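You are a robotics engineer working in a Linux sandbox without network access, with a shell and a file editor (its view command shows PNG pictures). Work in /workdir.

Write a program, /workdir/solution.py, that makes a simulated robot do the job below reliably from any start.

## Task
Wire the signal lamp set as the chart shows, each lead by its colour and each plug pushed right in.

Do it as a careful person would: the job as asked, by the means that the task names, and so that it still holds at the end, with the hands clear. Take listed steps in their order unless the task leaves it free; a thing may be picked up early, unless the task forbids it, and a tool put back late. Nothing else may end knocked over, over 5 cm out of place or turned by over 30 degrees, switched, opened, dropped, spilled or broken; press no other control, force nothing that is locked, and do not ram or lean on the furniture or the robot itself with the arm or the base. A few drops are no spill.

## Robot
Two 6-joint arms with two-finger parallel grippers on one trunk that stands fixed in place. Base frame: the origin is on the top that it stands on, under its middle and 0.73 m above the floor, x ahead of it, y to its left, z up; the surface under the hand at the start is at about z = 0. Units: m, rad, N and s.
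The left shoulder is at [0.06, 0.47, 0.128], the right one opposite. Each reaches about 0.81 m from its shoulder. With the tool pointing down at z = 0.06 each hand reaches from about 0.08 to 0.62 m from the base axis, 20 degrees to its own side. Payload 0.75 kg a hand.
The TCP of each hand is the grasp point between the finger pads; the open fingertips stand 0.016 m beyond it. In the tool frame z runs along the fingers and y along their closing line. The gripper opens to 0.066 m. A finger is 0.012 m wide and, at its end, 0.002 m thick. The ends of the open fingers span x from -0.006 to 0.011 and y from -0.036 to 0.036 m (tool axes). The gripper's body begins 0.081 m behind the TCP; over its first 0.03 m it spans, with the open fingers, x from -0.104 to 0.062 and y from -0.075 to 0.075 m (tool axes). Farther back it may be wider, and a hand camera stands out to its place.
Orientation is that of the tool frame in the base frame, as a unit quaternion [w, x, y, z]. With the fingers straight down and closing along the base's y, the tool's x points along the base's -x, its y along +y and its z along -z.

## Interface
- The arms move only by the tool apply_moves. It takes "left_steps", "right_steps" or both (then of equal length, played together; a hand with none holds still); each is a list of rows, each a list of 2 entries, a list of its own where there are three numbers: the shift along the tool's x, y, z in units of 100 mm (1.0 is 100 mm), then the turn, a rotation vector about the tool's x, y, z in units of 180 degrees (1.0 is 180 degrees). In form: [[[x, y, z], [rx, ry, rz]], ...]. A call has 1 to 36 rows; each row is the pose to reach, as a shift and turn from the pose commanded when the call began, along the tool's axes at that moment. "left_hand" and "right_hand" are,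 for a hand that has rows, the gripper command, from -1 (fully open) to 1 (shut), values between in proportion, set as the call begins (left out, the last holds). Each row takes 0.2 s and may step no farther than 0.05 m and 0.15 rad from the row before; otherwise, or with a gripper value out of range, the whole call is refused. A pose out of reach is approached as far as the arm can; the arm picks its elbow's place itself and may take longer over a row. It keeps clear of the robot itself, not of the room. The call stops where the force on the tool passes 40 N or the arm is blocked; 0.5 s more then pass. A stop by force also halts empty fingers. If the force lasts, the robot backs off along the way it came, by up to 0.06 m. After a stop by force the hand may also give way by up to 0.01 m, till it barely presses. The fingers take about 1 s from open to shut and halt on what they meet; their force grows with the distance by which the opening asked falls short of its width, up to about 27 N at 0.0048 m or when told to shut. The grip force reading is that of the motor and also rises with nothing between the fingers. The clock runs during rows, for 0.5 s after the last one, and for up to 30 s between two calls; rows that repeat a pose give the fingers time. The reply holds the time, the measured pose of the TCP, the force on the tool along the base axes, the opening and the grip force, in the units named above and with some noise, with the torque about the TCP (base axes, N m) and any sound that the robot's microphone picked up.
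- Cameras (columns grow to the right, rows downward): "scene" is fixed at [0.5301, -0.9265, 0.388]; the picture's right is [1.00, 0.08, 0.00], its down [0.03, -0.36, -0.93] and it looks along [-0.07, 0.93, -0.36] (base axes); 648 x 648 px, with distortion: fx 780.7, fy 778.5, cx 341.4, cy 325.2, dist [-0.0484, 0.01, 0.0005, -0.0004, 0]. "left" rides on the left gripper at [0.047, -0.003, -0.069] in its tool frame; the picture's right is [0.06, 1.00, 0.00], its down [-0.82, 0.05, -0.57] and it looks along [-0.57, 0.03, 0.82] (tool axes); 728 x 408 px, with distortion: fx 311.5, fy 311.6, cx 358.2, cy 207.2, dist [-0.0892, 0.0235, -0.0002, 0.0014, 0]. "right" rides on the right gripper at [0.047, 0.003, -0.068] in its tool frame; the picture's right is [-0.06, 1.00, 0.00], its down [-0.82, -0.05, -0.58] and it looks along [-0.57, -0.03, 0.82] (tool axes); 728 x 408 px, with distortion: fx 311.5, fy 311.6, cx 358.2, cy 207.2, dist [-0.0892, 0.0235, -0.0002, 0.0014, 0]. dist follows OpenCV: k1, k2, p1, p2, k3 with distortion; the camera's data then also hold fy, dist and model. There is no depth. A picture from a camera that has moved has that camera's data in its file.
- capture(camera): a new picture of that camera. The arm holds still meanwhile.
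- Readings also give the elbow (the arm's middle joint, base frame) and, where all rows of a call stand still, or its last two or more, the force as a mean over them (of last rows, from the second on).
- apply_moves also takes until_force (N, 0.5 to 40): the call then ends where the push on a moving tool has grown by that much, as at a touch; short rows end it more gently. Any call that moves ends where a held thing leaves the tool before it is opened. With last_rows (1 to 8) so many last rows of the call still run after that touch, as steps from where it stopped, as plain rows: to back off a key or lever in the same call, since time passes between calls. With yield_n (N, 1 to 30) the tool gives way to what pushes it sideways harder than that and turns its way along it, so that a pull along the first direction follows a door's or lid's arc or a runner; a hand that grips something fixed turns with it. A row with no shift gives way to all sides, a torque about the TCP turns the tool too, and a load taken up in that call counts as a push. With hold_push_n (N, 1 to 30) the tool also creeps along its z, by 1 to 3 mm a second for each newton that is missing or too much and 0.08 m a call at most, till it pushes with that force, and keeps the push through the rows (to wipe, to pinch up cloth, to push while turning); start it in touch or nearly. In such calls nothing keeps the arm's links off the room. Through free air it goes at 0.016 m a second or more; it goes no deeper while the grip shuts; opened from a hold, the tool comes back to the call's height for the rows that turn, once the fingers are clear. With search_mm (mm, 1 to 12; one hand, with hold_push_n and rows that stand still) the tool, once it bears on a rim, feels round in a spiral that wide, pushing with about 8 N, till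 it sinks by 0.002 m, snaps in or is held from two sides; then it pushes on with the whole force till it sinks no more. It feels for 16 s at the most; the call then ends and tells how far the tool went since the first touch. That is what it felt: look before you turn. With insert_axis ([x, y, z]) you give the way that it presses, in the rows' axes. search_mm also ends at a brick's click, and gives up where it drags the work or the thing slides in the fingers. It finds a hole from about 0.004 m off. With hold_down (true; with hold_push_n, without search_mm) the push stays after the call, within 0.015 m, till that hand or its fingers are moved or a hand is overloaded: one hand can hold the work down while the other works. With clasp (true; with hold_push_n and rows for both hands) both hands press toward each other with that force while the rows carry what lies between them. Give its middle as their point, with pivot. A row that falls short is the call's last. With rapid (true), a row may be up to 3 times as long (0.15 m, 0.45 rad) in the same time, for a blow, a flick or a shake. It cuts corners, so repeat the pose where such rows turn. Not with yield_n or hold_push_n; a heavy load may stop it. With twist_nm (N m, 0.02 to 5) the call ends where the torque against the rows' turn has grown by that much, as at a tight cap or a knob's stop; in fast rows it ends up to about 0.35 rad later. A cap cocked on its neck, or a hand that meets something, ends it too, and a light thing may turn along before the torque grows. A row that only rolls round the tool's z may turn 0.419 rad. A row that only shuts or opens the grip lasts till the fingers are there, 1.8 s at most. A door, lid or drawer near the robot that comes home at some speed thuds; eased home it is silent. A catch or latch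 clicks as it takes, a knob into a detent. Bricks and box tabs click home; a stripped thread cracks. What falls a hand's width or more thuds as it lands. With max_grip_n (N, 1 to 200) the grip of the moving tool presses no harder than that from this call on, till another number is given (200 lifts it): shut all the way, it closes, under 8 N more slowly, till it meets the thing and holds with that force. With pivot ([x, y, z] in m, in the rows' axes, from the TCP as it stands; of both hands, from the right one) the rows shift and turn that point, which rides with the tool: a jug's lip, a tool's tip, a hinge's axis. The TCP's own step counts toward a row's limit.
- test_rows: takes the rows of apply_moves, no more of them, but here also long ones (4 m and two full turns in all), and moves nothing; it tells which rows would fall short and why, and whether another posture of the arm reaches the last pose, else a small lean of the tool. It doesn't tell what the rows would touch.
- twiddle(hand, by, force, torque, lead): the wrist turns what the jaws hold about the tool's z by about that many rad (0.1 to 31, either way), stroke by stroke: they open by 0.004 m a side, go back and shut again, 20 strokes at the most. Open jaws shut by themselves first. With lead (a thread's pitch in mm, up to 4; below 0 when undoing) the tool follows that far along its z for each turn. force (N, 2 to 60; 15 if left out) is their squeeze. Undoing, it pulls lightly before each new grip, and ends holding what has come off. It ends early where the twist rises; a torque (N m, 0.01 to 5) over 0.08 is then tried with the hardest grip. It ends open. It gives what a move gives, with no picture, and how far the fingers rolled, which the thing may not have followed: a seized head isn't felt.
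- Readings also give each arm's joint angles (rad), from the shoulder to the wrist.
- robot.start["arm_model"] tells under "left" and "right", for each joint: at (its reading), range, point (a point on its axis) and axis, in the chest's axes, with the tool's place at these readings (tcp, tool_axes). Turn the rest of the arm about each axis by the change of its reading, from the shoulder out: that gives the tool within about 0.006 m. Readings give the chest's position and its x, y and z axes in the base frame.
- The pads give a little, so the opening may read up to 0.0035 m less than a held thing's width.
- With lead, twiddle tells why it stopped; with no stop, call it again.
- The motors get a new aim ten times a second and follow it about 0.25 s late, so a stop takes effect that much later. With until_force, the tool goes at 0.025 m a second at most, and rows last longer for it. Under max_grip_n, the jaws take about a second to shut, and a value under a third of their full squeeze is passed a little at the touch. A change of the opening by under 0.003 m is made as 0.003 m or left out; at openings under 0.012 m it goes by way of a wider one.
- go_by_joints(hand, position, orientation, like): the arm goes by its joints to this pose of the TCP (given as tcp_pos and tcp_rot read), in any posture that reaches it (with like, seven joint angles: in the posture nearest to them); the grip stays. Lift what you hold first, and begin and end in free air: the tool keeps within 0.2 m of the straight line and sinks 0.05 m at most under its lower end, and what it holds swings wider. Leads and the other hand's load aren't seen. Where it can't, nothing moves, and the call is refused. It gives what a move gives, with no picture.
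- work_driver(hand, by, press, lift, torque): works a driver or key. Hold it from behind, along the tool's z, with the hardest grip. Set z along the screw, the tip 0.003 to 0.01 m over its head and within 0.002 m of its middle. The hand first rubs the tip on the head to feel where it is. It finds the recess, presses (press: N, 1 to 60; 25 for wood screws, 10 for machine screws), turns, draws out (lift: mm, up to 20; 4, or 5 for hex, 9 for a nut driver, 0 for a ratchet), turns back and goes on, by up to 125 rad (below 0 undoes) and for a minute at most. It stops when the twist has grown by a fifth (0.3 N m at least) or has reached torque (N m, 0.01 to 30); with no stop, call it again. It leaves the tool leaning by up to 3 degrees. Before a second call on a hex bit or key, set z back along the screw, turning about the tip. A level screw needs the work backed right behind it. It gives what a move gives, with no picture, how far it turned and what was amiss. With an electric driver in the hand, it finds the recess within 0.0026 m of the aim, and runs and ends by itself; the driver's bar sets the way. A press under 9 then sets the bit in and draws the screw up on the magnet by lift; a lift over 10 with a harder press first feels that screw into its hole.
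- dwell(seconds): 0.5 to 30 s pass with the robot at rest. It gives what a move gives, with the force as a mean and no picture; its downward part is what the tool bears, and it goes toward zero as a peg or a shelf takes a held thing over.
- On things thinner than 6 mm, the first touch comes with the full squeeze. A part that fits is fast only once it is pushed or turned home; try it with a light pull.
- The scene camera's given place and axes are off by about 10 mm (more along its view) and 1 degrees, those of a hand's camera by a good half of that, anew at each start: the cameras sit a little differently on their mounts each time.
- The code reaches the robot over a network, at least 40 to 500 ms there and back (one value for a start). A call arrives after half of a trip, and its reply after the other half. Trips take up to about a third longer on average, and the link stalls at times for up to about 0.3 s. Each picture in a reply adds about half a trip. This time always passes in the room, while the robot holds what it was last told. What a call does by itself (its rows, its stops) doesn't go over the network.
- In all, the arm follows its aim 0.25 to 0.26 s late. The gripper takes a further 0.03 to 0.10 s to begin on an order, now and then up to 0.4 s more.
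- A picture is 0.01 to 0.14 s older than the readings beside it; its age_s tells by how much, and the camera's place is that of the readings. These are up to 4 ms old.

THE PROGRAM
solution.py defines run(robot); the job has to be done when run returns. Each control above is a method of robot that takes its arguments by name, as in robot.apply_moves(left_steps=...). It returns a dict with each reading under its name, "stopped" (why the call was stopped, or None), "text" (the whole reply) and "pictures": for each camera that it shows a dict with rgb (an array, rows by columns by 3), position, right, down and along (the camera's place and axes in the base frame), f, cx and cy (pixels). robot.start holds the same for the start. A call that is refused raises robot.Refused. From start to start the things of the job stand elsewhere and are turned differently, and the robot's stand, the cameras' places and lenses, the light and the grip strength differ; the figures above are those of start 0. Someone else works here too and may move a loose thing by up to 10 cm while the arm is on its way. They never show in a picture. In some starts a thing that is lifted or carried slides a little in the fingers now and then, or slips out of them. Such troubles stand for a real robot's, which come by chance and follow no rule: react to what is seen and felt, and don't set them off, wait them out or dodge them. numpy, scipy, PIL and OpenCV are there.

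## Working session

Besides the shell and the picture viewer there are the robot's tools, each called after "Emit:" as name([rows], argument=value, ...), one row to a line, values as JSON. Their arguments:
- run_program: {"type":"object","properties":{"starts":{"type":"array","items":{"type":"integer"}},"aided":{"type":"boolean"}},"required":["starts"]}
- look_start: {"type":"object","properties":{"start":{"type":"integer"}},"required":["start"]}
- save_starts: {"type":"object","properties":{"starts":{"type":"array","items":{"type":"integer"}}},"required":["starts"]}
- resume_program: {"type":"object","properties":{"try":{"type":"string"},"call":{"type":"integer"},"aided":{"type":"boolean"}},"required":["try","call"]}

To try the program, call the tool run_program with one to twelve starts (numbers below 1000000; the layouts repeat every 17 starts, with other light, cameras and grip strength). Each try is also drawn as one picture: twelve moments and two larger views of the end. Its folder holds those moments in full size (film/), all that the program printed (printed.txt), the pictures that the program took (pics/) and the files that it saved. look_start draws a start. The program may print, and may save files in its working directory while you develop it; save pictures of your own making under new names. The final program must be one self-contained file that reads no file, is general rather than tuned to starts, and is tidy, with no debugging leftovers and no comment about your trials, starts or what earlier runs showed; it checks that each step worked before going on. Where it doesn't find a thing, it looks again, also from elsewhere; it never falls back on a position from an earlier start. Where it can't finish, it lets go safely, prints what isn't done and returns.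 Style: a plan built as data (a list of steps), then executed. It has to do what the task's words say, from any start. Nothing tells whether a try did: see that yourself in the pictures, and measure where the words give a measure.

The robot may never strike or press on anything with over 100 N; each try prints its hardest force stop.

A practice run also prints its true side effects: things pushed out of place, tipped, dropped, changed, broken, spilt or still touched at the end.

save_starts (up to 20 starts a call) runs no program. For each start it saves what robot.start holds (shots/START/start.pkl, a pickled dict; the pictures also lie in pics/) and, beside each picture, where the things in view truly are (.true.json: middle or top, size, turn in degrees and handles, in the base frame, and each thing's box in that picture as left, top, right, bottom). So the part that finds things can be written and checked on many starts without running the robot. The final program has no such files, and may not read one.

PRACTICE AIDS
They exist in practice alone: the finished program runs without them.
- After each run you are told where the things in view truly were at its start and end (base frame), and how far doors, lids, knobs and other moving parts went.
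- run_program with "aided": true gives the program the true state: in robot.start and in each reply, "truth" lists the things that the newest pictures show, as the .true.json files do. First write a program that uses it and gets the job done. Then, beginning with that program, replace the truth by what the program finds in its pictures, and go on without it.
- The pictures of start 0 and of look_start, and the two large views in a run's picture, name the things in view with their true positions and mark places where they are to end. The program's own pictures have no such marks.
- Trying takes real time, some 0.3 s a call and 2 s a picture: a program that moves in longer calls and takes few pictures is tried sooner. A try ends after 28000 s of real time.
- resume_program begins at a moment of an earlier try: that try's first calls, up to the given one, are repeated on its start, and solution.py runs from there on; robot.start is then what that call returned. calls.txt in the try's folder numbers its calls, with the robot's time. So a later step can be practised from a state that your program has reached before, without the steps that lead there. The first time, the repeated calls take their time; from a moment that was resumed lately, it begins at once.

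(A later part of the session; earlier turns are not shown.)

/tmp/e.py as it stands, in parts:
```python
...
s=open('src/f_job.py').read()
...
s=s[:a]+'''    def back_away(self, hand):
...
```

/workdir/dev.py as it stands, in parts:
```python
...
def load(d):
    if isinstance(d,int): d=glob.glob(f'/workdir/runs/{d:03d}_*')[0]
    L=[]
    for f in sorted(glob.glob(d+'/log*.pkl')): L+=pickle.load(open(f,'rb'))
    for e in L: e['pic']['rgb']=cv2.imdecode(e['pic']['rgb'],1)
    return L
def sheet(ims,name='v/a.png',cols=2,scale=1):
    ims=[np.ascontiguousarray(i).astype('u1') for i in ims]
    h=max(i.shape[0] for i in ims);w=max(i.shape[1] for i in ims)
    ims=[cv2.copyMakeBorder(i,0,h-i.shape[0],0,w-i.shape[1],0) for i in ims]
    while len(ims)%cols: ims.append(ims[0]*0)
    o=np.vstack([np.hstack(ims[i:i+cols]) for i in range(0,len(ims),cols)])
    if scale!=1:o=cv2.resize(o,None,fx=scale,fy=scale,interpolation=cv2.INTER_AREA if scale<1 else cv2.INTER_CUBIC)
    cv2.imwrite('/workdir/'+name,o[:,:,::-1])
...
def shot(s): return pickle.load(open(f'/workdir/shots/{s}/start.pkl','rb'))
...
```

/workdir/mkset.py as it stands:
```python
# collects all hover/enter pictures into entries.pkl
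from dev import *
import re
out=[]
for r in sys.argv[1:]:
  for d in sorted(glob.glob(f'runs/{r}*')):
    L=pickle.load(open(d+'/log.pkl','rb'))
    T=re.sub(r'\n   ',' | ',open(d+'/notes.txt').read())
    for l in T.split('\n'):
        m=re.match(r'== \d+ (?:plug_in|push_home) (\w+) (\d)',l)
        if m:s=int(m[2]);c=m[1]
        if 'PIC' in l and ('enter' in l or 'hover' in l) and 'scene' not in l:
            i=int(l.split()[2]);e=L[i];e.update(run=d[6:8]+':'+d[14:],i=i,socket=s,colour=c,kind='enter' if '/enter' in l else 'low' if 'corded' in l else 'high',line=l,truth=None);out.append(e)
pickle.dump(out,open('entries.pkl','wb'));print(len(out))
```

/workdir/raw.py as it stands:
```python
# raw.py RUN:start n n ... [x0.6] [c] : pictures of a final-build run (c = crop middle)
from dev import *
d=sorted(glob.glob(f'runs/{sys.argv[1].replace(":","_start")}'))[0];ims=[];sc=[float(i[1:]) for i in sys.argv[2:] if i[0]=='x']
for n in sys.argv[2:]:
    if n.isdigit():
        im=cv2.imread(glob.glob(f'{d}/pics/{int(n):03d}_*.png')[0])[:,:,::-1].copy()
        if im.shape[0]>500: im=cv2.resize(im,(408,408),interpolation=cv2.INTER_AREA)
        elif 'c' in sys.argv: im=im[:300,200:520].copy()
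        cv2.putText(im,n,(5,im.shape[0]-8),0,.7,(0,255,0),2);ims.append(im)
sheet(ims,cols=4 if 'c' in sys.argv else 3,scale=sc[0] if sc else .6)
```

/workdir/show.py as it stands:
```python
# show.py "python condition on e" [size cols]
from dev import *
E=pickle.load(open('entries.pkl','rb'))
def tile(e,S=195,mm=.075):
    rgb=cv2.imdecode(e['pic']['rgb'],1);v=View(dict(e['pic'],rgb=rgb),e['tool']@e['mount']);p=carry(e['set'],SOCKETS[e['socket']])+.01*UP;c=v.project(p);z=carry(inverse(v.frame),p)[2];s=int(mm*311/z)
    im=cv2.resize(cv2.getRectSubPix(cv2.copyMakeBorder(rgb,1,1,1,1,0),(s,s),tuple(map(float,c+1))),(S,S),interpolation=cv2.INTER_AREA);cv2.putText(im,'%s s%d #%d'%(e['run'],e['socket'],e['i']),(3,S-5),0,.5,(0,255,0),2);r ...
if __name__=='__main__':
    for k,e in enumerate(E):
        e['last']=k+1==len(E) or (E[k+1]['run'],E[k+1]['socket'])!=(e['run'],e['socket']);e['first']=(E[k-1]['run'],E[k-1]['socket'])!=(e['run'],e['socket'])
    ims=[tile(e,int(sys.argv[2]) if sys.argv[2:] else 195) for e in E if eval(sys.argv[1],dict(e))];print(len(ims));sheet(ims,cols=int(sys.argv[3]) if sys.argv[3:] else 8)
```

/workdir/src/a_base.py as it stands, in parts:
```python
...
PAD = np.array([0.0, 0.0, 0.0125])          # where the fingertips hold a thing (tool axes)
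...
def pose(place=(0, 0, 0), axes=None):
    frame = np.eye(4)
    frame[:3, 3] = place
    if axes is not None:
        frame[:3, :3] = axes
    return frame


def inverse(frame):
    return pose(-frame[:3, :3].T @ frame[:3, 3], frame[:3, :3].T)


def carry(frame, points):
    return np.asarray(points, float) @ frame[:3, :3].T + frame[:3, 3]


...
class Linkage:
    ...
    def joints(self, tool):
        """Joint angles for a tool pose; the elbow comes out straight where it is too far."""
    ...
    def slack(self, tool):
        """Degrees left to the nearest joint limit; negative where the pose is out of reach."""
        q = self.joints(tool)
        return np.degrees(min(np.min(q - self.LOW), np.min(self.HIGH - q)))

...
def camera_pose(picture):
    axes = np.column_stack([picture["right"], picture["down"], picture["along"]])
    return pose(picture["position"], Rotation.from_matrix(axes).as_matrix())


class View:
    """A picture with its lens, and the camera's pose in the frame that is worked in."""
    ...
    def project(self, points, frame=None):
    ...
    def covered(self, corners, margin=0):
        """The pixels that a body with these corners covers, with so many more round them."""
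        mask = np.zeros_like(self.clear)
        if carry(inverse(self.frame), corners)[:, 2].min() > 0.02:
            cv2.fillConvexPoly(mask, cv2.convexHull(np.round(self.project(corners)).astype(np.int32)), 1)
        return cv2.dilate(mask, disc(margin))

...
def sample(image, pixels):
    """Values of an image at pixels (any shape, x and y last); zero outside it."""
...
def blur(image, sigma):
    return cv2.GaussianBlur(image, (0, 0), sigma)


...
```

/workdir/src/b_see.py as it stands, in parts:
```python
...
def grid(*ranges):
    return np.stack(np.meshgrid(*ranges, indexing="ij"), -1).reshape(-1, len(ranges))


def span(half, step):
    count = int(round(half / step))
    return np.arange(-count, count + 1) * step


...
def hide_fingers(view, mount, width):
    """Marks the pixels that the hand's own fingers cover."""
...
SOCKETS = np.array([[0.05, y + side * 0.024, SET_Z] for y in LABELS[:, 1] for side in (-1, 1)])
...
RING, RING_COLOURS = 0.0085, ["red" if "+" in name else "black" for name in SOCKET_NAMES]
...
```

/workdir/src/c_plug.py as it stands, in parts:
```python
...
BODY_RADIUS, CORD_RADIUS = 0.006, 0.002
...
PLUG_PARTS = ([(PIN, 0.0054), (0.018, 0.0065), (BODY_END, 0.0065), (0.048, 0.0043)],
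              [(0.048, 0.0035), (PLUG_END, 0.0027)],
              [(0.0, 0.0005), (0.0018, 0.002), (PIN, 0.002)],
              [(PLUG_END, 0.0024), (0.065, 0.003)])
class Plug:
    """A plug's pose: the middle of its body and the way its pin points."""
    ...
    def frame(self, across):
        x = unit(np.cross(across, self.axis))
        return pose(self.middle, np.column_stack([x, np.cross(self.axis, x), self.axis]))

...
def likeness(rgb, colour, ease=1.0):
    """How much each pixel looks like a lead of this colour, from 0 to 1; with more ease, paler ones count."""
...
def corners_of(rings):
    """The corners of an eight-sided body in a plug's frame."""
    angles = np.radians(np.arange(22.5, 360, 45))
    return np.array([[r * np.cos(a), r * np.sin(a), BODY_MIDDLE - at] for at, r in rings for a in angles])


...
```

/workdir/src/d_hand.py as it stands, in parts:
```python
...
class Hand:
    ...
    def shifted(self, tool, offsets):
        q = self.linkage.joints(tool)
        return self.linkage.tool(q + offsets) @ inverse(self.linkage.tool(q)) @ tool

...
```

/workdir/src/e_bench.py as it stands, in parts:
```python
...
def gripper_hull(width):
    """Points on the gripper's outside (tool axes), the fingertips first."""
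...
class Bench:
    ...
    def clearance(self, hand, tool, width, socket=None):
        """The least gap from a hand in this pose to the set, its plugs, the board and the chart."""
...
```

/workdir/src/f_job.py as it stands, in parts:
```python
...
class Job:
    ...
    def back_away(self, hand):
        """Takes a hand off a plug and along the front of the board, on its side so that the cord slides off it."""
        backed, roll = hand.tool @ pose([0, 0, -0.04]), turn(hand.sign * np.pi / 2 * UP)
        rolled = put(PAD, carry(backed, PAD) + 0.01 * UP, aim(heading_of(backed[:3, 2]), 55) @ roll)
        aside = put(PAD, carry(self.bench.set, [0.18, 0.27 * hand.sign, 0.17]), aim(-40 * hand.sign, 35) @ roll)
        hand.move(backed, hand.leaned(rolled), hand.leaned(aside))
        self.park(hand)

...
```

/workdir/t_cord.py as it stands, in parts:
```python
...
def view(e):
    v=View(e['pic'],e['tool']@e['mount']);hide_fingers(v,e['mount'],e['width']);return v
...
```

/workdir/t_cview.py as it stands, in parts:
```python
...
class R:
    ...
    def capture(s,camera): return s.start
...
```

View /workdir/v/a.png

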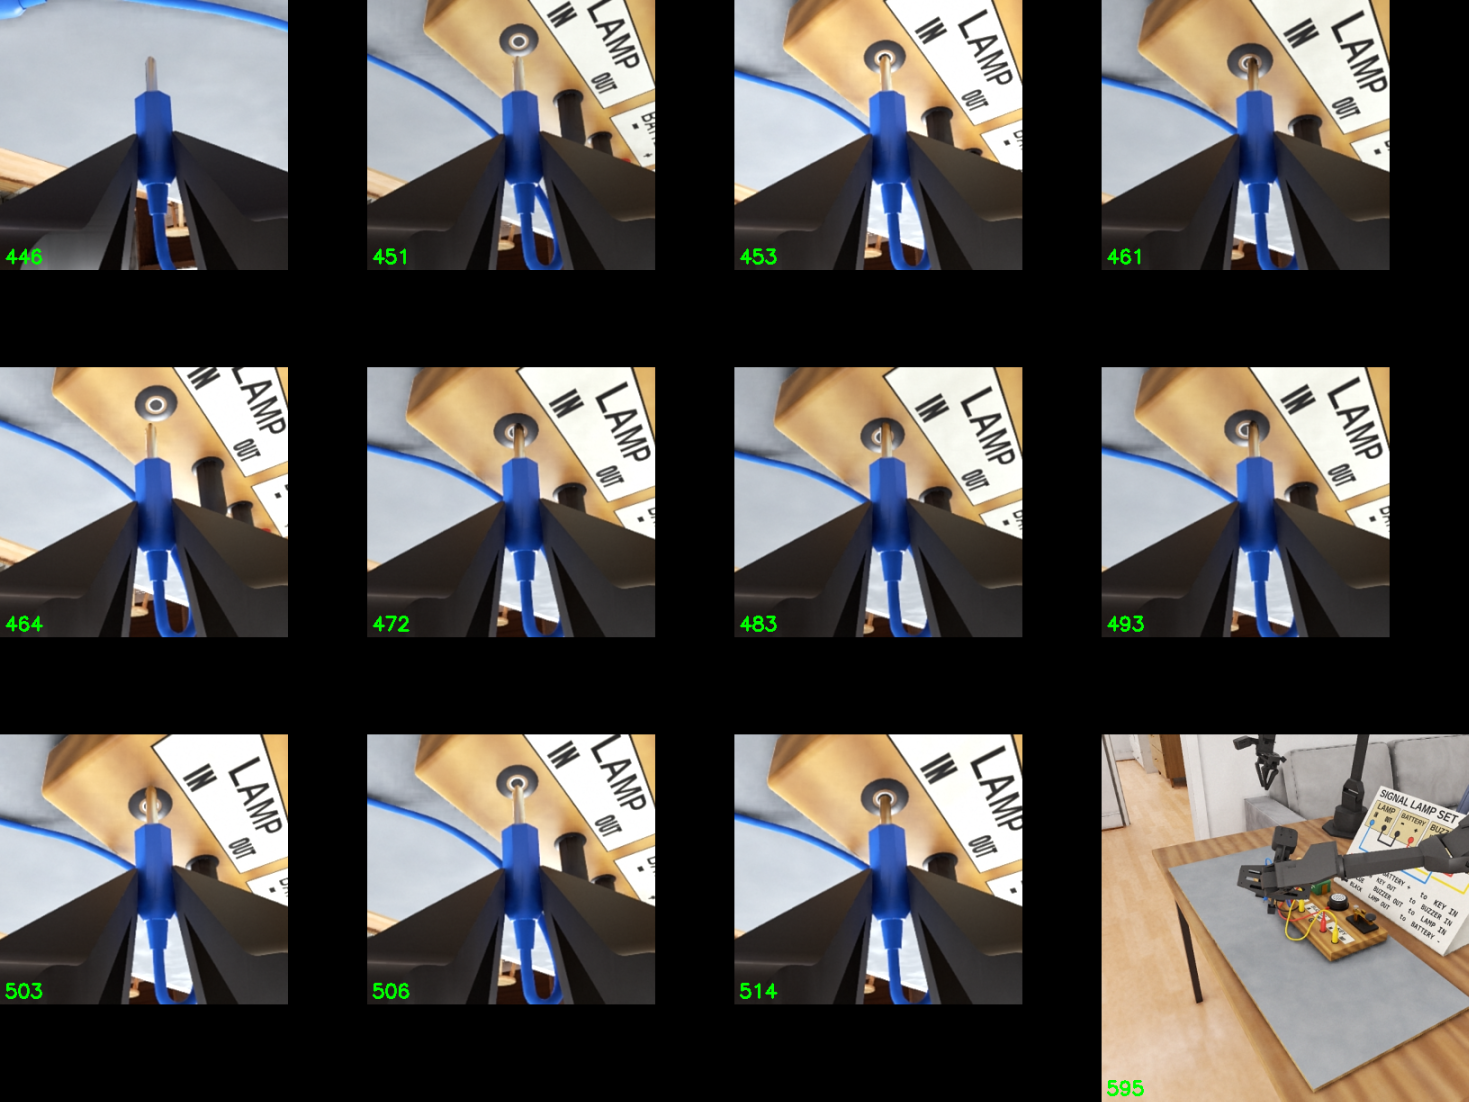

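```bash
cd /workdir && python - <<'E'
import glob,pickle
for d in sorted(glob.glob('runs/04[048]_*')):
    M=pickle.load(open(d+'/moves.pkl','rb'))
    print(d[5:],' '.join('%.1f'%(m['reply'][m['side']+'_grip_width']*1e3) for m in M if 'take_sleeve' in m['tag'] and m['args'].get(m['side']+'_hand')==1.0))
E
cat > t_ring.py <<'E'
from show import *
def cord_on_ring(view,colour,socket):
    spots=grid(span(0.016,0.0004),span(0.016,0.0004),[CORD_RADIUS]).reshape(81,81,3)
    px=view.project(socket+spots)
    cord=sample(likeness(blur(view.rgb,.7),colour)*view.clear,px)>.5
    r=.0004*cv2.distanceTransform(cord.astype(np.uint8),cv2.DIST_L2,5)
    core=(r>.0012)&(r>.9*ndimage.maximum_filter(r,5))
    if not core.any():return None
    d=np.linalg.norm(spots[core][:,:2],axis=1);k=d.argmin()
    return d[k],r[core][k],sample(view.rgb,px)
if __name__=='__main__':
  R=[]
  for e in E:
    if e['kind']!='low':continue
    v=View(dict(e['pic'],rgb=cv2.imdecode(e['pic']['rgb'],1)),e['tool']@e['mount']);hide_fingers(v,e['mount'],e['width'])
    fr=e['tool']@Plug(*e['held']).frame([0,1,0]);v.clear=v.clear*(1-v.covered(carry(fr,corners_of(PLUG_PARTS[0])),2))
    for c in {e['colour'],*e['filled'].values()}:
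        if c==RING_COLOURS[e['socket']]:continue
        r=cord_on_ring(v,c,carry(e['set'],SOCKETS[e['socket']]))
        if r and r[0]<.008:R.append((r[1],r[0],c,e))
  R.sort(key=lambda r:r[0]);ims=[]
  for r,d,c,e in R[:48]:
    im=tile(e,190,.06);cv2.putText(im,'%s r%.1f d%.1f'%(c[:3],r*1e3,d*1e3),(3,15),0,.55,(255,0,255),2);ims.append(im)
  print(len(R),sum(e['kind']=='low' for e in E));sheet(ims,cols=8)
E
python mkset.py 028 034 040 044 048 && python t_ring.py
```

```text
040_start119 5.0 4.6 4.9 10.8 4.9 5.2 4.1
040_start120 5.1 4.8 4.8 4.8 4.4 4.4
040_start121 5.1 5.5 4.7 5.5 5.5 5.1 5.1
040_start122 5.2 4.9 5.5 4.9 5.5 4.3 4.3
040_start123 5.1 5.3 4.8 4.6 4.8
040_start124 4.6 4.7 4.6 4.8 4.9
040_start125 5.1 4.6 4.8 4.6 4.6
040_start127 5.3 4.9 4.8
040_start129 4.9 4.4 5.1 5.3 5.3 4.9 1.7 3.9
040_start147 4.2 5.3 4.6
040_start150 5.1 4.8 5.4 4.1 5.1
040_start167 4.8 5.4 4.8 5.5 5.0 5.4
044_start131 4.3 4.7 5.3 4.3 4.7
044_start132 4.9 1.0 1.0 4.8 4.4 4.4
044_start134 5.3 5.0 4.6 5.0 4.4 5.5
044_start135 5.3 5.3 4.7 5.3 4.7
044_start136 5.3 5.3 4.9 4.2
044_start137 5.4 4.2 4.8 5.1 4.5 4.8
044_start138 4.5 4.5 4.2 5.0 5.0
044_start141 4.9 1.6 5.2 4.9 4.9
044_start142 4.8 4.3 4.6 4.8 4.3 5.3 10.6 4.8
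044_start143 
044_start144 4.2 5.3 4.6 4.3 4.2 5.3 4.6 5.3
044_start146 4.7 5.0 5.4 5.0 5.0 5.4 5.4 5.0
048_start15425 4.9 4.3 4.6 4.9
048_start25697 5.0 4.3 5.0 4.6
048_start969024 4.1 4.8 5.1 10.5 5.1 5.1
1436
40 526
```

View /workdir/v/a.png

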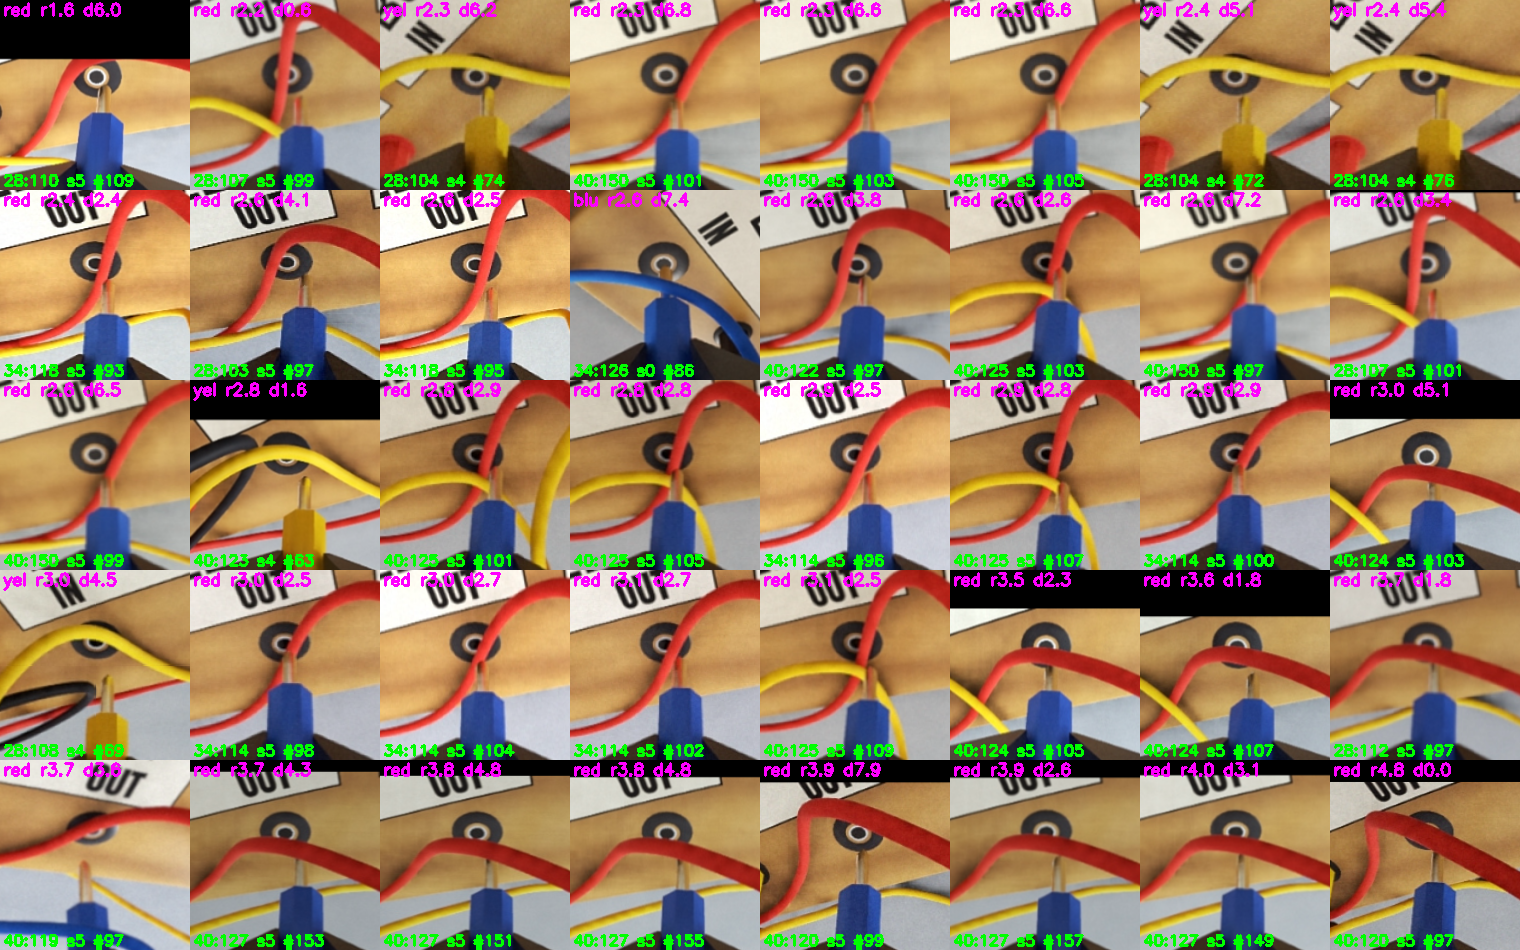

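```bash
cd /workdir; sed -n 78,108p runs/047_start15425/calls.txt | tr '\n' ';'
```

```text
78 167.1 s apply_moves;79 168.3 s apply_moves;80 169.5 s apply_moves;81 170.8 s apply_moves;82 171.8 s apply_moves;83 173.4 s apply_moves;84 178.4 s apply_moves;85 178.5 s capture;86 184.8 s apply_moves;87 184.9 s capture;88 191.8 s apply_moves;89 191.9 s capture;90 194.1 s apply_moves;91 196.1 s apply_moves;92 197.7 s apply_moves;93 198.9 s apply_moves;94 199.9 s apply_moves;95 201.5 s apply_moves;96 201.6 s capture;97 208.6 s apply_moves;98 208.7 s capture;99 215.6 s apply_moves;100 215.7 s capture;101 217.4 s apply_moves;102 219.4 s apply_moves;103 225.0 s apply_moves;104 226.3 s apply_moves;105 230.9 s apply_moves;106 232.1 s apply_moves;107 233.3 s apply_moves;108 241.1 s apply_moves;
```

```bash
cd /workdir && cat > solution.py <<'E'
def run(robot):
    print(robot.start["text"][:1300])
    for c in ("scene","right","left"): robot.capture(camera=c)
E
```

```text
(no output)
```

Emit:
resume_program(try="047_start15425", call=105, aided=true)

```text
start 15425: the program ran to its end; ended at 231 s after 3 calls; force stops 0; side effects: sg red lead a is still touched; sg red lead is still touched; picture: runs/049_start15425/film.png
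truly, at the start (base frame, m): red lead middle [0.419, -0.321, 0.012]; red plug middle [0.532, -0.357, 0.015], turned 86.0 degrees; red plug middle [0.536, -0.301, 0.015], turned 86.0 degrees; yellow lead middle [0.483, 0.316, 0.012]; yellow plug middle [0.596, 0.28, 0.015], turned 86.0 degrees; yellow plug middle [0.6, 0.336, 0.015], turned 86.0 degrees; blue lead middle [0.436, -0.432, 0.012]; blue plug middle [0.549, -0.468, 0.015], turned 86.0 degrees; blue plug middle [0.553, -0.412, 0.015], turned 86.0 degrees; black lead middle [0.451, 0.208, 0.012]; black plug middle [0.563, 0.172, 0.015], turned 86.0 degrees; black plug middle [0.567, 0.228, 0.015], turned 86.0 degrees; wiring chart middle [0.176, -0.018, 0.133], turned 90.0 degrees; signal lamp set middle [0.429, -0.056, 0.049], turned 86.0 degrees; signal project board middle [0.514, -0.062, 0.005], turned 86.0 degrees
truly, at the end (base frame, m): red lead middle [0.515, -0.095, 0.085]; red plug middle [0.539, -0.076, 0.128], turned -126.0 degrees; red plug middle [0.477, -0.084, 0.049], turned -13.0 degrees; yellow lead middle [0.483, 0.316, 0.012]; yellow plug middle [0.596, 0.28, 0.015], turned 86.0 degrees; yellow plug middle [0.6, 0.336, 0.015], turned 86.0 degrees; blue lead middle [0.436, -0.432, 0.012]; blue plug middle [0.549, -0.468, 0.015], turned 86.0 degrees; blue plug middle [0.553, -0.412, 0.015], turned 86.0 degrees; black lead middle [0.451, 0.208, 0.012]; black plug middle [0.563, 0.172, 0.015], turned 86.0 degrees; black plug middle [0.567, 0.228, 0.015], turned 86.0 degrees; signal project board middle [0.514, -0.062, 0.005], turned 86.0 degrees; signal lamp set middle [0.429, -0.056, 0.049], turned 86.0 degrees; wiring chart middle [0.176, -0.018, 0.133], turned 90.0 degrees
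clock: 230.9
left_tcp_pos: [0.5357, -0.0634, 0.1357]
left_tcp_rot: [0.491, 0.709, 0.467, -0.196]
left_ft_force: [-1.4, 1.3, -0.9]
left_wrist_torque: [-0.07, -0.03, 0.15]
left_grip_width: 0.0122
left_gripper_force: 33.6
left_joint angles: [0.682, 0.89, 0.0, 0.838, 1.045, 0.716, -1.873]
left_elbow: [0.2702, 0.2989, 0.2709]
right_tcp_pos: [0.5426, -0.0861, 0.1437]
right_tcp_rot: [-0.405, 0.882, -0.24, -0.007]
right_ft_force: [-6.0, -3.5, 1.3]
right_wrist_torque: [-0.03, 0.12, -0.02]
right_grip_width: 0.04
right_gripper_force: 0.2
right_joint angles: [0.494, 0.581, 0.0, 1.218, 0.791, 0.874, -2.494]
right_elbow: [0.2491, -0.3681, 0.346]
right joints allow a turn about the tool's z of: [5.411, -0.524]
chest position: [-0.0001, -0.0001, 0.128]
chest axes: [[1.0, 0.0, 0.0], [0.0, 1.0, 0.0], [0.0, 0.0, 1.0]]
stops so far: 1
stopped in row 21 (right hand): the arm was blocked; the commanded pose is now the measured one
```

```bash
cd /workdir && cp snap/final046.py solution.py; ls runs/049*/pics/*.png | tail -6; cat t_back.py
```

```text
runs/049_start15425/pics/132_scene.png
runs/049_start15425/pics/133_right.png
runs/049_start15425/pics/134_left.png
from dev import *
class R:
    def __init__(s):s.start=shot(0)
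    def capture(s,camera):return s.start
j=Job(R());out=[]
for run in sys.argv[1:]:
  for d in sorted(glob.glob(f'runs/{run}_*')):
    L=pickle.load(open(d+'/log.pkl','rb'))
    for e,f in zip(L,L[1:]):
      if e['tag'].endswith('hand_over/check_grip') and f['tag'].endswith('hand_over'):
        h=j.hands[e['cam']=='right'];h.read=e['read'];h.offsets=h.linkage.joints(e['tool'])-h.linkage.joints(e['read']);j.bench.set=e['set'];j.bench.filled=e['filled'];W=[]
        h.follow=lambda way,**k:(W.append([h.shifted(t,h.offsets) for t in way]),setattr(h,'read',way[-1]))
        j.back_away(h);w=W[0];pl=Plug(*e['held']).moved(e['tool']);P=np.array([pl.at(a) for a in np.linspace(0,.057,12)])
        q=np.degrees([h.linkage.joints(t) for t in w])
        out.append([j.bench.clearance(h,w[1],.04)*1e3,min(j.bench.clearance(h,t,.04) for t in w)*1e3,min(np.linalg.norm(carry(t,gripper_hull(.04))[:,None]-P,axis=2).min() for t in w[2:])*1e3,min(h.slack(t) for t in w),abs(q[:,5]).max(),len(w),len(W[1])])
o=np.array(out);print(len(o),'\nmin',o.min(0).round(),'\n10%',np.percentile(o,10,axis=0).round(),'\nmed',np.median(o,axis=0).round(),'\nmax',o.max(0).round())
```

```bash
cd /workdir && python raw.py 049:15425 132 133 134 x0.75 && cat > t_back2.py <<'E'
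from dev import *
class R:
    def __init__(s):s.start=shot(0)
    def capture(s,camera):return s.start
j=Job(R());out=[]
def dense(w):
    H=gripper_hull(w);F=H[:20].reshape(5,4,3)
    return np.vstack([H]+[np.linspace(F[i],F[i+1],5).reshape(-1,3) for i in range(4)])
for run in sys.argv[1:]:
  for d in sorted(glob.glob(f'runs/{run}_*')):
    L=pickle.load(open(d+'/log.pkl','rb'));row=[]
    for e,f,g in zip(L,L[1:],L[2:]):
      if e['tag'].endswith('hand_over/check_grip') and f['tag'].endswith('hand_over') and g['cam']==f['cam']:
        h=j.hands[e['cam']=='right'];h.read=e['read'];h.offsets=h.linkage.joints(e['tool'])-h.linkage.joints(e['read']);j.bench.set=e['set'];j.bench.filled=e['filled'];W=[]
        h.follow=lambda way,**k:(W.append([h.shifted(t,h.offsets) for t in way]),setattr(h,'read',way[-1]))
        j.back_away(h);w=W[0];P=carry(g['tool'],dense(.012))
        D=[np.linalg.norm(carry(t,dense(.04))[:,None]-P,axis=2).min()*1e3 for t in w];q=np.degrees([h.linkage.joints(t) for t in w])
        row.append('%s %.0f>%.0f@%d'%(h.side[0],D[1],min(D[1:]),np.argmin(D[1:])+2))
        out.append([D[1],min(D[1:]),min(j.bench.clearance(h,t,.04) for t in w)*1e3,min(h.slack(t) for t in w),len(w),np.abs(np.diff(q,axis=0)).max()])
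    print(d[5:],*row,sep=' | ')
o=np.array(out);print('backed, min gap, clearance, slack, rows, joint step\nmin',o.min(0).round(),'\n10%',np.percentile(o,10,axis=0).round(),'\nmed',np.median(o,axis=0).round(),'\nmax',o.max(0).round())
E
python t_back2.py 044 048
```

```text
044_start131 | r 23>23@2 | l 24>21@10 | l 29>23@13 | r 35>29@14
044_start132 | r 22>22@2 | l 35>33@10 | l 21>21@2 | r 23>23@2
044_start134 | r 24>19@10 | l 25>25@2 | l 22>22@11
044_start135 | r 24>24@2 | l 22>22@2 | l 24>24@11 | r 34>28@12
044_start136 | r 22>20@10 | l 23>18@12 | l 17>17@2
044_start137 | r 23>23@2 | l 24>23@12 | l 27>27@12 | r 31>26@11
044_start138 | r 24>24@2 | l 34>30@12 | l 29>20@15 | r 24>24@2
044_start141 | r 37>37@3 | l 23>22@10 | l 29>25@11 | r 36>36@3
044_start142 | r 23>23@2 | l 25>25@2 | l 30>25@11 | r 31>24@14
044_start143
044_start144 | r 24>24@2 | l 24>24@2 | l 4>4@2 | r 24>24@2
044_start146 | r 24>24@2 | l 25>25@2 | l 22>22@2 | r 23>23@2
048_start15425 | r 24>24@2 | l 21>20@11 | l 29>23@13 | r 40>33@14
048_start25697 | r 22>22@2 | l 23>23@2 | l 21>21@12 | r 26>26@2
048_start969024 | r 21>21@2 | l 25>25@2 | l 22>22@2 | r 25>25@2
backed, min gap, clearance, slack, rows, joint step
min [ 4.  4.  7.  4. 20.  4.] 
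10% [21. 20. 13.  7. 22.  4.] 
med [24. 24. 32. 11. 26.  5.] 
max [ 40.  37.  71.  19. 110.   6.]
```

View /workdir/v/a.png

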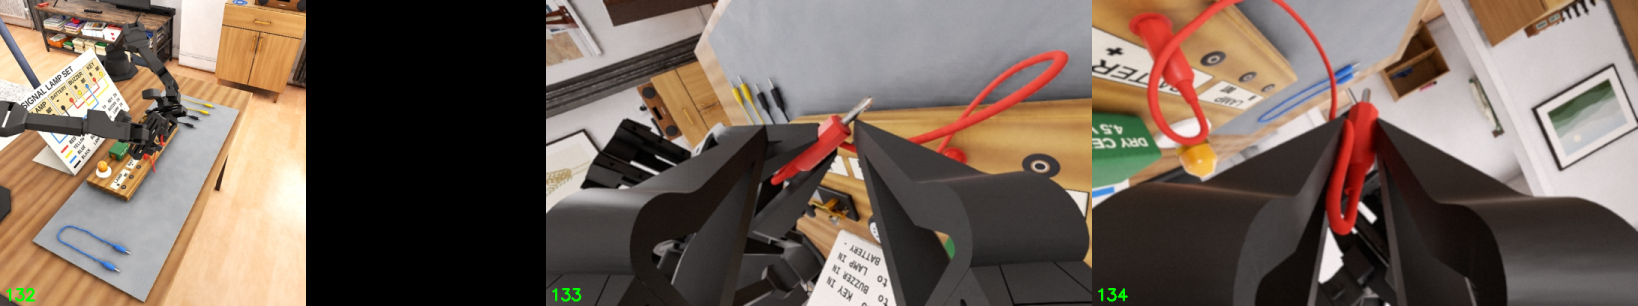

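```bash
cd /workdir; cat > t_back3.py <<'E'
from dev import *
class R:
    def __init__(s):s.start=shot(0)
    def capture(s,camera):return s.start
j=Job(R())
def cases():
    L=pickle.load(open('runs/048_start15425/log.pkl','rb'));e=[e for e in L if e['cam']=='right' and 'hand_over' in e['tag']][0]
    rd=camera_pose(json.load(open('runs/047_start15425/pics/122_right.json')))@inverse(e['given'])
    h=j.hands[1];yield '047:15425',h,rd,h.linkage.joints(e['tool'])-h.linkage.joints(e['read']),e
    for d in sorted(glob.glob('runs/04[048]_*')+glob.glob('runs/034_*')+glob.glob('runs/028_*')+glob.glob('runs/033_*')):
        L=pickle.load(open(d+'/log.pkl','rb'))
        for e,f in zip(L,L[1:]):
            if e['tag'].endswith('hand_over/check_grip') and f['tag'].endswith('hand_over'):
                h=j.hands[e['cam']=='right'];yield d[5:],h,e['read'],h.linkage.joints(e['tool'])-h.linkage.joints(e['read']),e
out=[]
for name,h,rd,off,e in cases():
    h.read=rd;h.offsets=off;j.bench.set=e['set'];j.bench.filled=e['filled'];W=[];t0=h.tool
    h.follow=lambda way,**k:(W.append([h.shifted(t,h.offsets) for t in way]),setattr(h,'read',way[-1]))
    j.back_away(h);w=sum(W,[]);tip=carry(t0,PAD)
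    D=np.array([np.linalg.norm(carry(t,PAD)-tip)*1e3 for t in w]);q=np.degrees([h.linkage.joints(t) for t in w])
    out.append([D[1:].min(),min(j.bench.clearance(h,t,.04) for t in w)*1e3,min(h.slack(t) for t in w),len(W[0]),len(w)])
    if D[1:].min()<30 or len(w)>75 or name[3]==':':
        print(name,h.side,np.round(out[-1]))
        if len(sys.argv)>1 and (name[3]==':' or len(w)>100):print(np.c_[q,D][:len(W[0]):max(len(W[0])//7,1)].round().astype(int))
o=np.array(out);print(len(o),'tip gap, clearance, slack, rows, all rows\nmin',o.min(0).round(),'\n10%',np.percentile(o,10,axis=0).round(),'\nmed',np.median(o,axis=0).round(),'\nmax',o.max(0).round())
E
python t_back3.py v | tail -50
```

```text
 [  25   45   65   69   44  110   84]
 [  21   53   71   53   45   30  153]
 [  16   60   76   38   46  -49  230]
 [  12   68   82   22   47 -129  314]]
044_start138 right [27. 24.  8. 28. 56.]
044_start138 left [ 40.  50.   4. 110. 139.]
[[ -17   45   69  -66   61  138   20]
 [ -16   48   71  -65   63   58   41]
 [ -16   48   71  -65   62  -28   43]
 [ -16   49   72  -65   61 -114   45]
 [ -14   52   73  -61   60 -132   68]
 [  -9   58   77  -51   57  -47  131]
 [  -5   63   80  -41   55   37  198]
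 [   0   69   83  -31   53  122  266]]
044_start138 left [ 40.  56.   9. 106. 135.]
[[ -23   56   75  -52   52  123   20]
 [ -21   59   79  -58   52   44   41]
 [ -20   59   82  -65   51  -41   43]
 [ -19   60   85  -72   50 -126   46]
 [ -16   62   86  -68   50 -109   74]
 [ -10   65   86  -55   50  -25  136]
 [  -4   68   85  -42   51   60  206]
 [   1   70   84  -29   52  144  282]]
044_start138 right [27. 33. 13. 24. 52.]
044_start141 left [27. 10.  8. 27. 55.]
044_start142 right [27. 43. 15. 26. 54.]
044_start142 left [27. 12. 12. 29. 57.]
044_start144 right [27. 71. 16. 26. 54.]
044_start144 left [27. 31. 10. 30. 58.]
044_start144 left [27. 42.  6. 25. 53.]
044_start144 right [27. 58. 14. 26. 54.]
044_start146 right [27. 45. 19. 26. 53.]
044_start146 left [27. 13. 11. 30. 58.]
044_start146 left [27. 39. 17. 22. 50.]
044_start146 right [27. 33. 14. 26. 53.]
048_start15425 right [27. 39. 14. 26. 54.]
048_start15425 left [20. 11.  7. 28. 56.]
048_start25697 right [27. 43. 14. 25. 52.]
048_start25697 left [27. 45. 19. 22. 50.]
048_start25697 left [27. 18. 18. 23. 51.]
048_start25697 right [27. 32. 17. 26. 53.]
048_start969024 right [27. 17. 11. 29. 57.]
048_start969024 left [27. 68. 16. 27. 55.]
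048_start969024 left [27. 45. 19. 28. 56.]
048_start969024 right [27. 24. 11. 29. 57.]
216 tip gap, clearance, slack, rows, all rows
min [20.  7.  4. 20. 48.] 
10% [27. 13.  8. 23. 51.] 
med [27. 32. 12. 26. 54.] 
max [ 40.  71.  21. 110. 139.]
```

```bash
cd /workdir && sed -i 's/D\[1:\].min()<30/D[3:].min()<35/; s/out.append(\[D\[1:\].min()/out.append([D[3:].min()/; s/ or len(w)>100//' t_back3.py && python t_back3.py v | tail -32
```

```text
047:15425 right [40. 39. 13. 26. 54.]
[[  29   28   41   64   43 -116   13]
 [  27   33   47   65   44 -124   40]
 [  28   32   45   60   46 -134   41]
 [  28   32   43   56   47 -144   42]
 [  28   32   40   51   48 -154   45]
 [  25   39   50   46   47 -154   90]
 [  21   47   59   40   47 -148  161]
 [  15   53   65   33   48 -141  234]
 [  10   57   67   25   52 -133  307]]
033_start28 left [41. 27.  5. 57. 88.]
040_start120 right [ 40.  25.   9. 100. 127.]
040_start121 left [ 40.  47.   7. 104. 133.]
044_start137 right [ 40.  24.   9.  99. 126.]
044_start138 left [ 40.  50.   4. 110. 139.]
044_start138 left [ 40.  56.   9. 106. 135.]
216 tip gap, clearance, slack, rows, all rows
min [37.  7.  4. 20. 48.] 
10% [39. 13.  8. 23. 51.] 
med [40. 32. 12. 26. 54.] 
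max [ 41.  71.  21. 110. 139.]
```

```bash
cd /workdir && python - <<'E'
import sys;sys.argv=['x']
exec(open('t_back3.py').read().split('out=[]')[0])
name,h,rd,off,e=next(cases())
def P(p,q):return pose(p,Rotation.from_quat(np.roll(q,-1)).as_matrix())
T=P([0.5426,-0.0861,0.1437],[-0.405,0.882,-0.24,-0.007]);print('stopped',np.degrees(h.linkage.joints(T)).round(),carry(T,PAD))
Lf=P([0.5357,-0.0634,0.1357],[0.491,0.709,0.467,-0.196]);print('left pad',carry(Lf,PAD))
h.read=rd;h.offsets=off;j.bench.set=e['set'];W=[];print('giver pad',carry(rd,PAD),np.degrees(h.linkage.joints(rd)).round())
h.follow=lambda way,**k:(W.append(way),setattr(h,'read',way[-1]));j.back_away(h)
for i,t in enumerate(W[0]):
    if i%2==0:print(i+1,carry(t,PAD).round(3),np.degrees(h.linkage.joints(t)).round())
E
python raw.py 047:15425 119 122 124 x0.7
```

```text
stopped [  28.   45.   59.   45.   50. -143.] [ 0.5449 -0.0771  0.1353]
left pad [ 0.538  -0.0744  0.1302]
giver pad [ 0.6063 -0.0129  0.1017] [  29.   26.   37.   64.   47. -110.]
1 [ 0.602 -0.024  0.108] [  28.   28.   42.   65.   47. -112.]
3 [ 0.595 -0.046  0.121] [  26.   34.   49.   68.   47. -116.]
5 [ 0.594 -0.046  0.123] [  26.   33.   48.   65.   48. -123.]
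7 [ 0.593 -0.045  0.124] [  27.   33.   46.   62.   49. -130.]
9 [ 0.593 -0.045  0.125] [  27.   33.   45.   59.   50. -136.]
11 [ 0.593 -0.046  0.126] [  27.   33.   43.   56.   51. -143.]
13 [ 0.594 -0.047  0.128] [  27.   33.   42.   53.   52. -149.]
15 [ 0.594 -0.071  0.131] [  26.   37.   46.   50.   51. -152.]
17 [ 0.594 -0.119  0.138] [  23.   43.   55.   46.   50. -148.]
19 [ 0.594 -0.167  0.144] [  20.   48.   61.   42.   50. -144.]
21 [ 0.593 -0.214  0.15 ] [  16.   52.   65.   37.   51. -139.]
23 [ 0.593 -0.262  0.157] [  12.   56.   67.   32.   52. -134.]
25 [ 0.593 -0.31   0.163] [   9.   58.   68.   27.   55. -129.]
```

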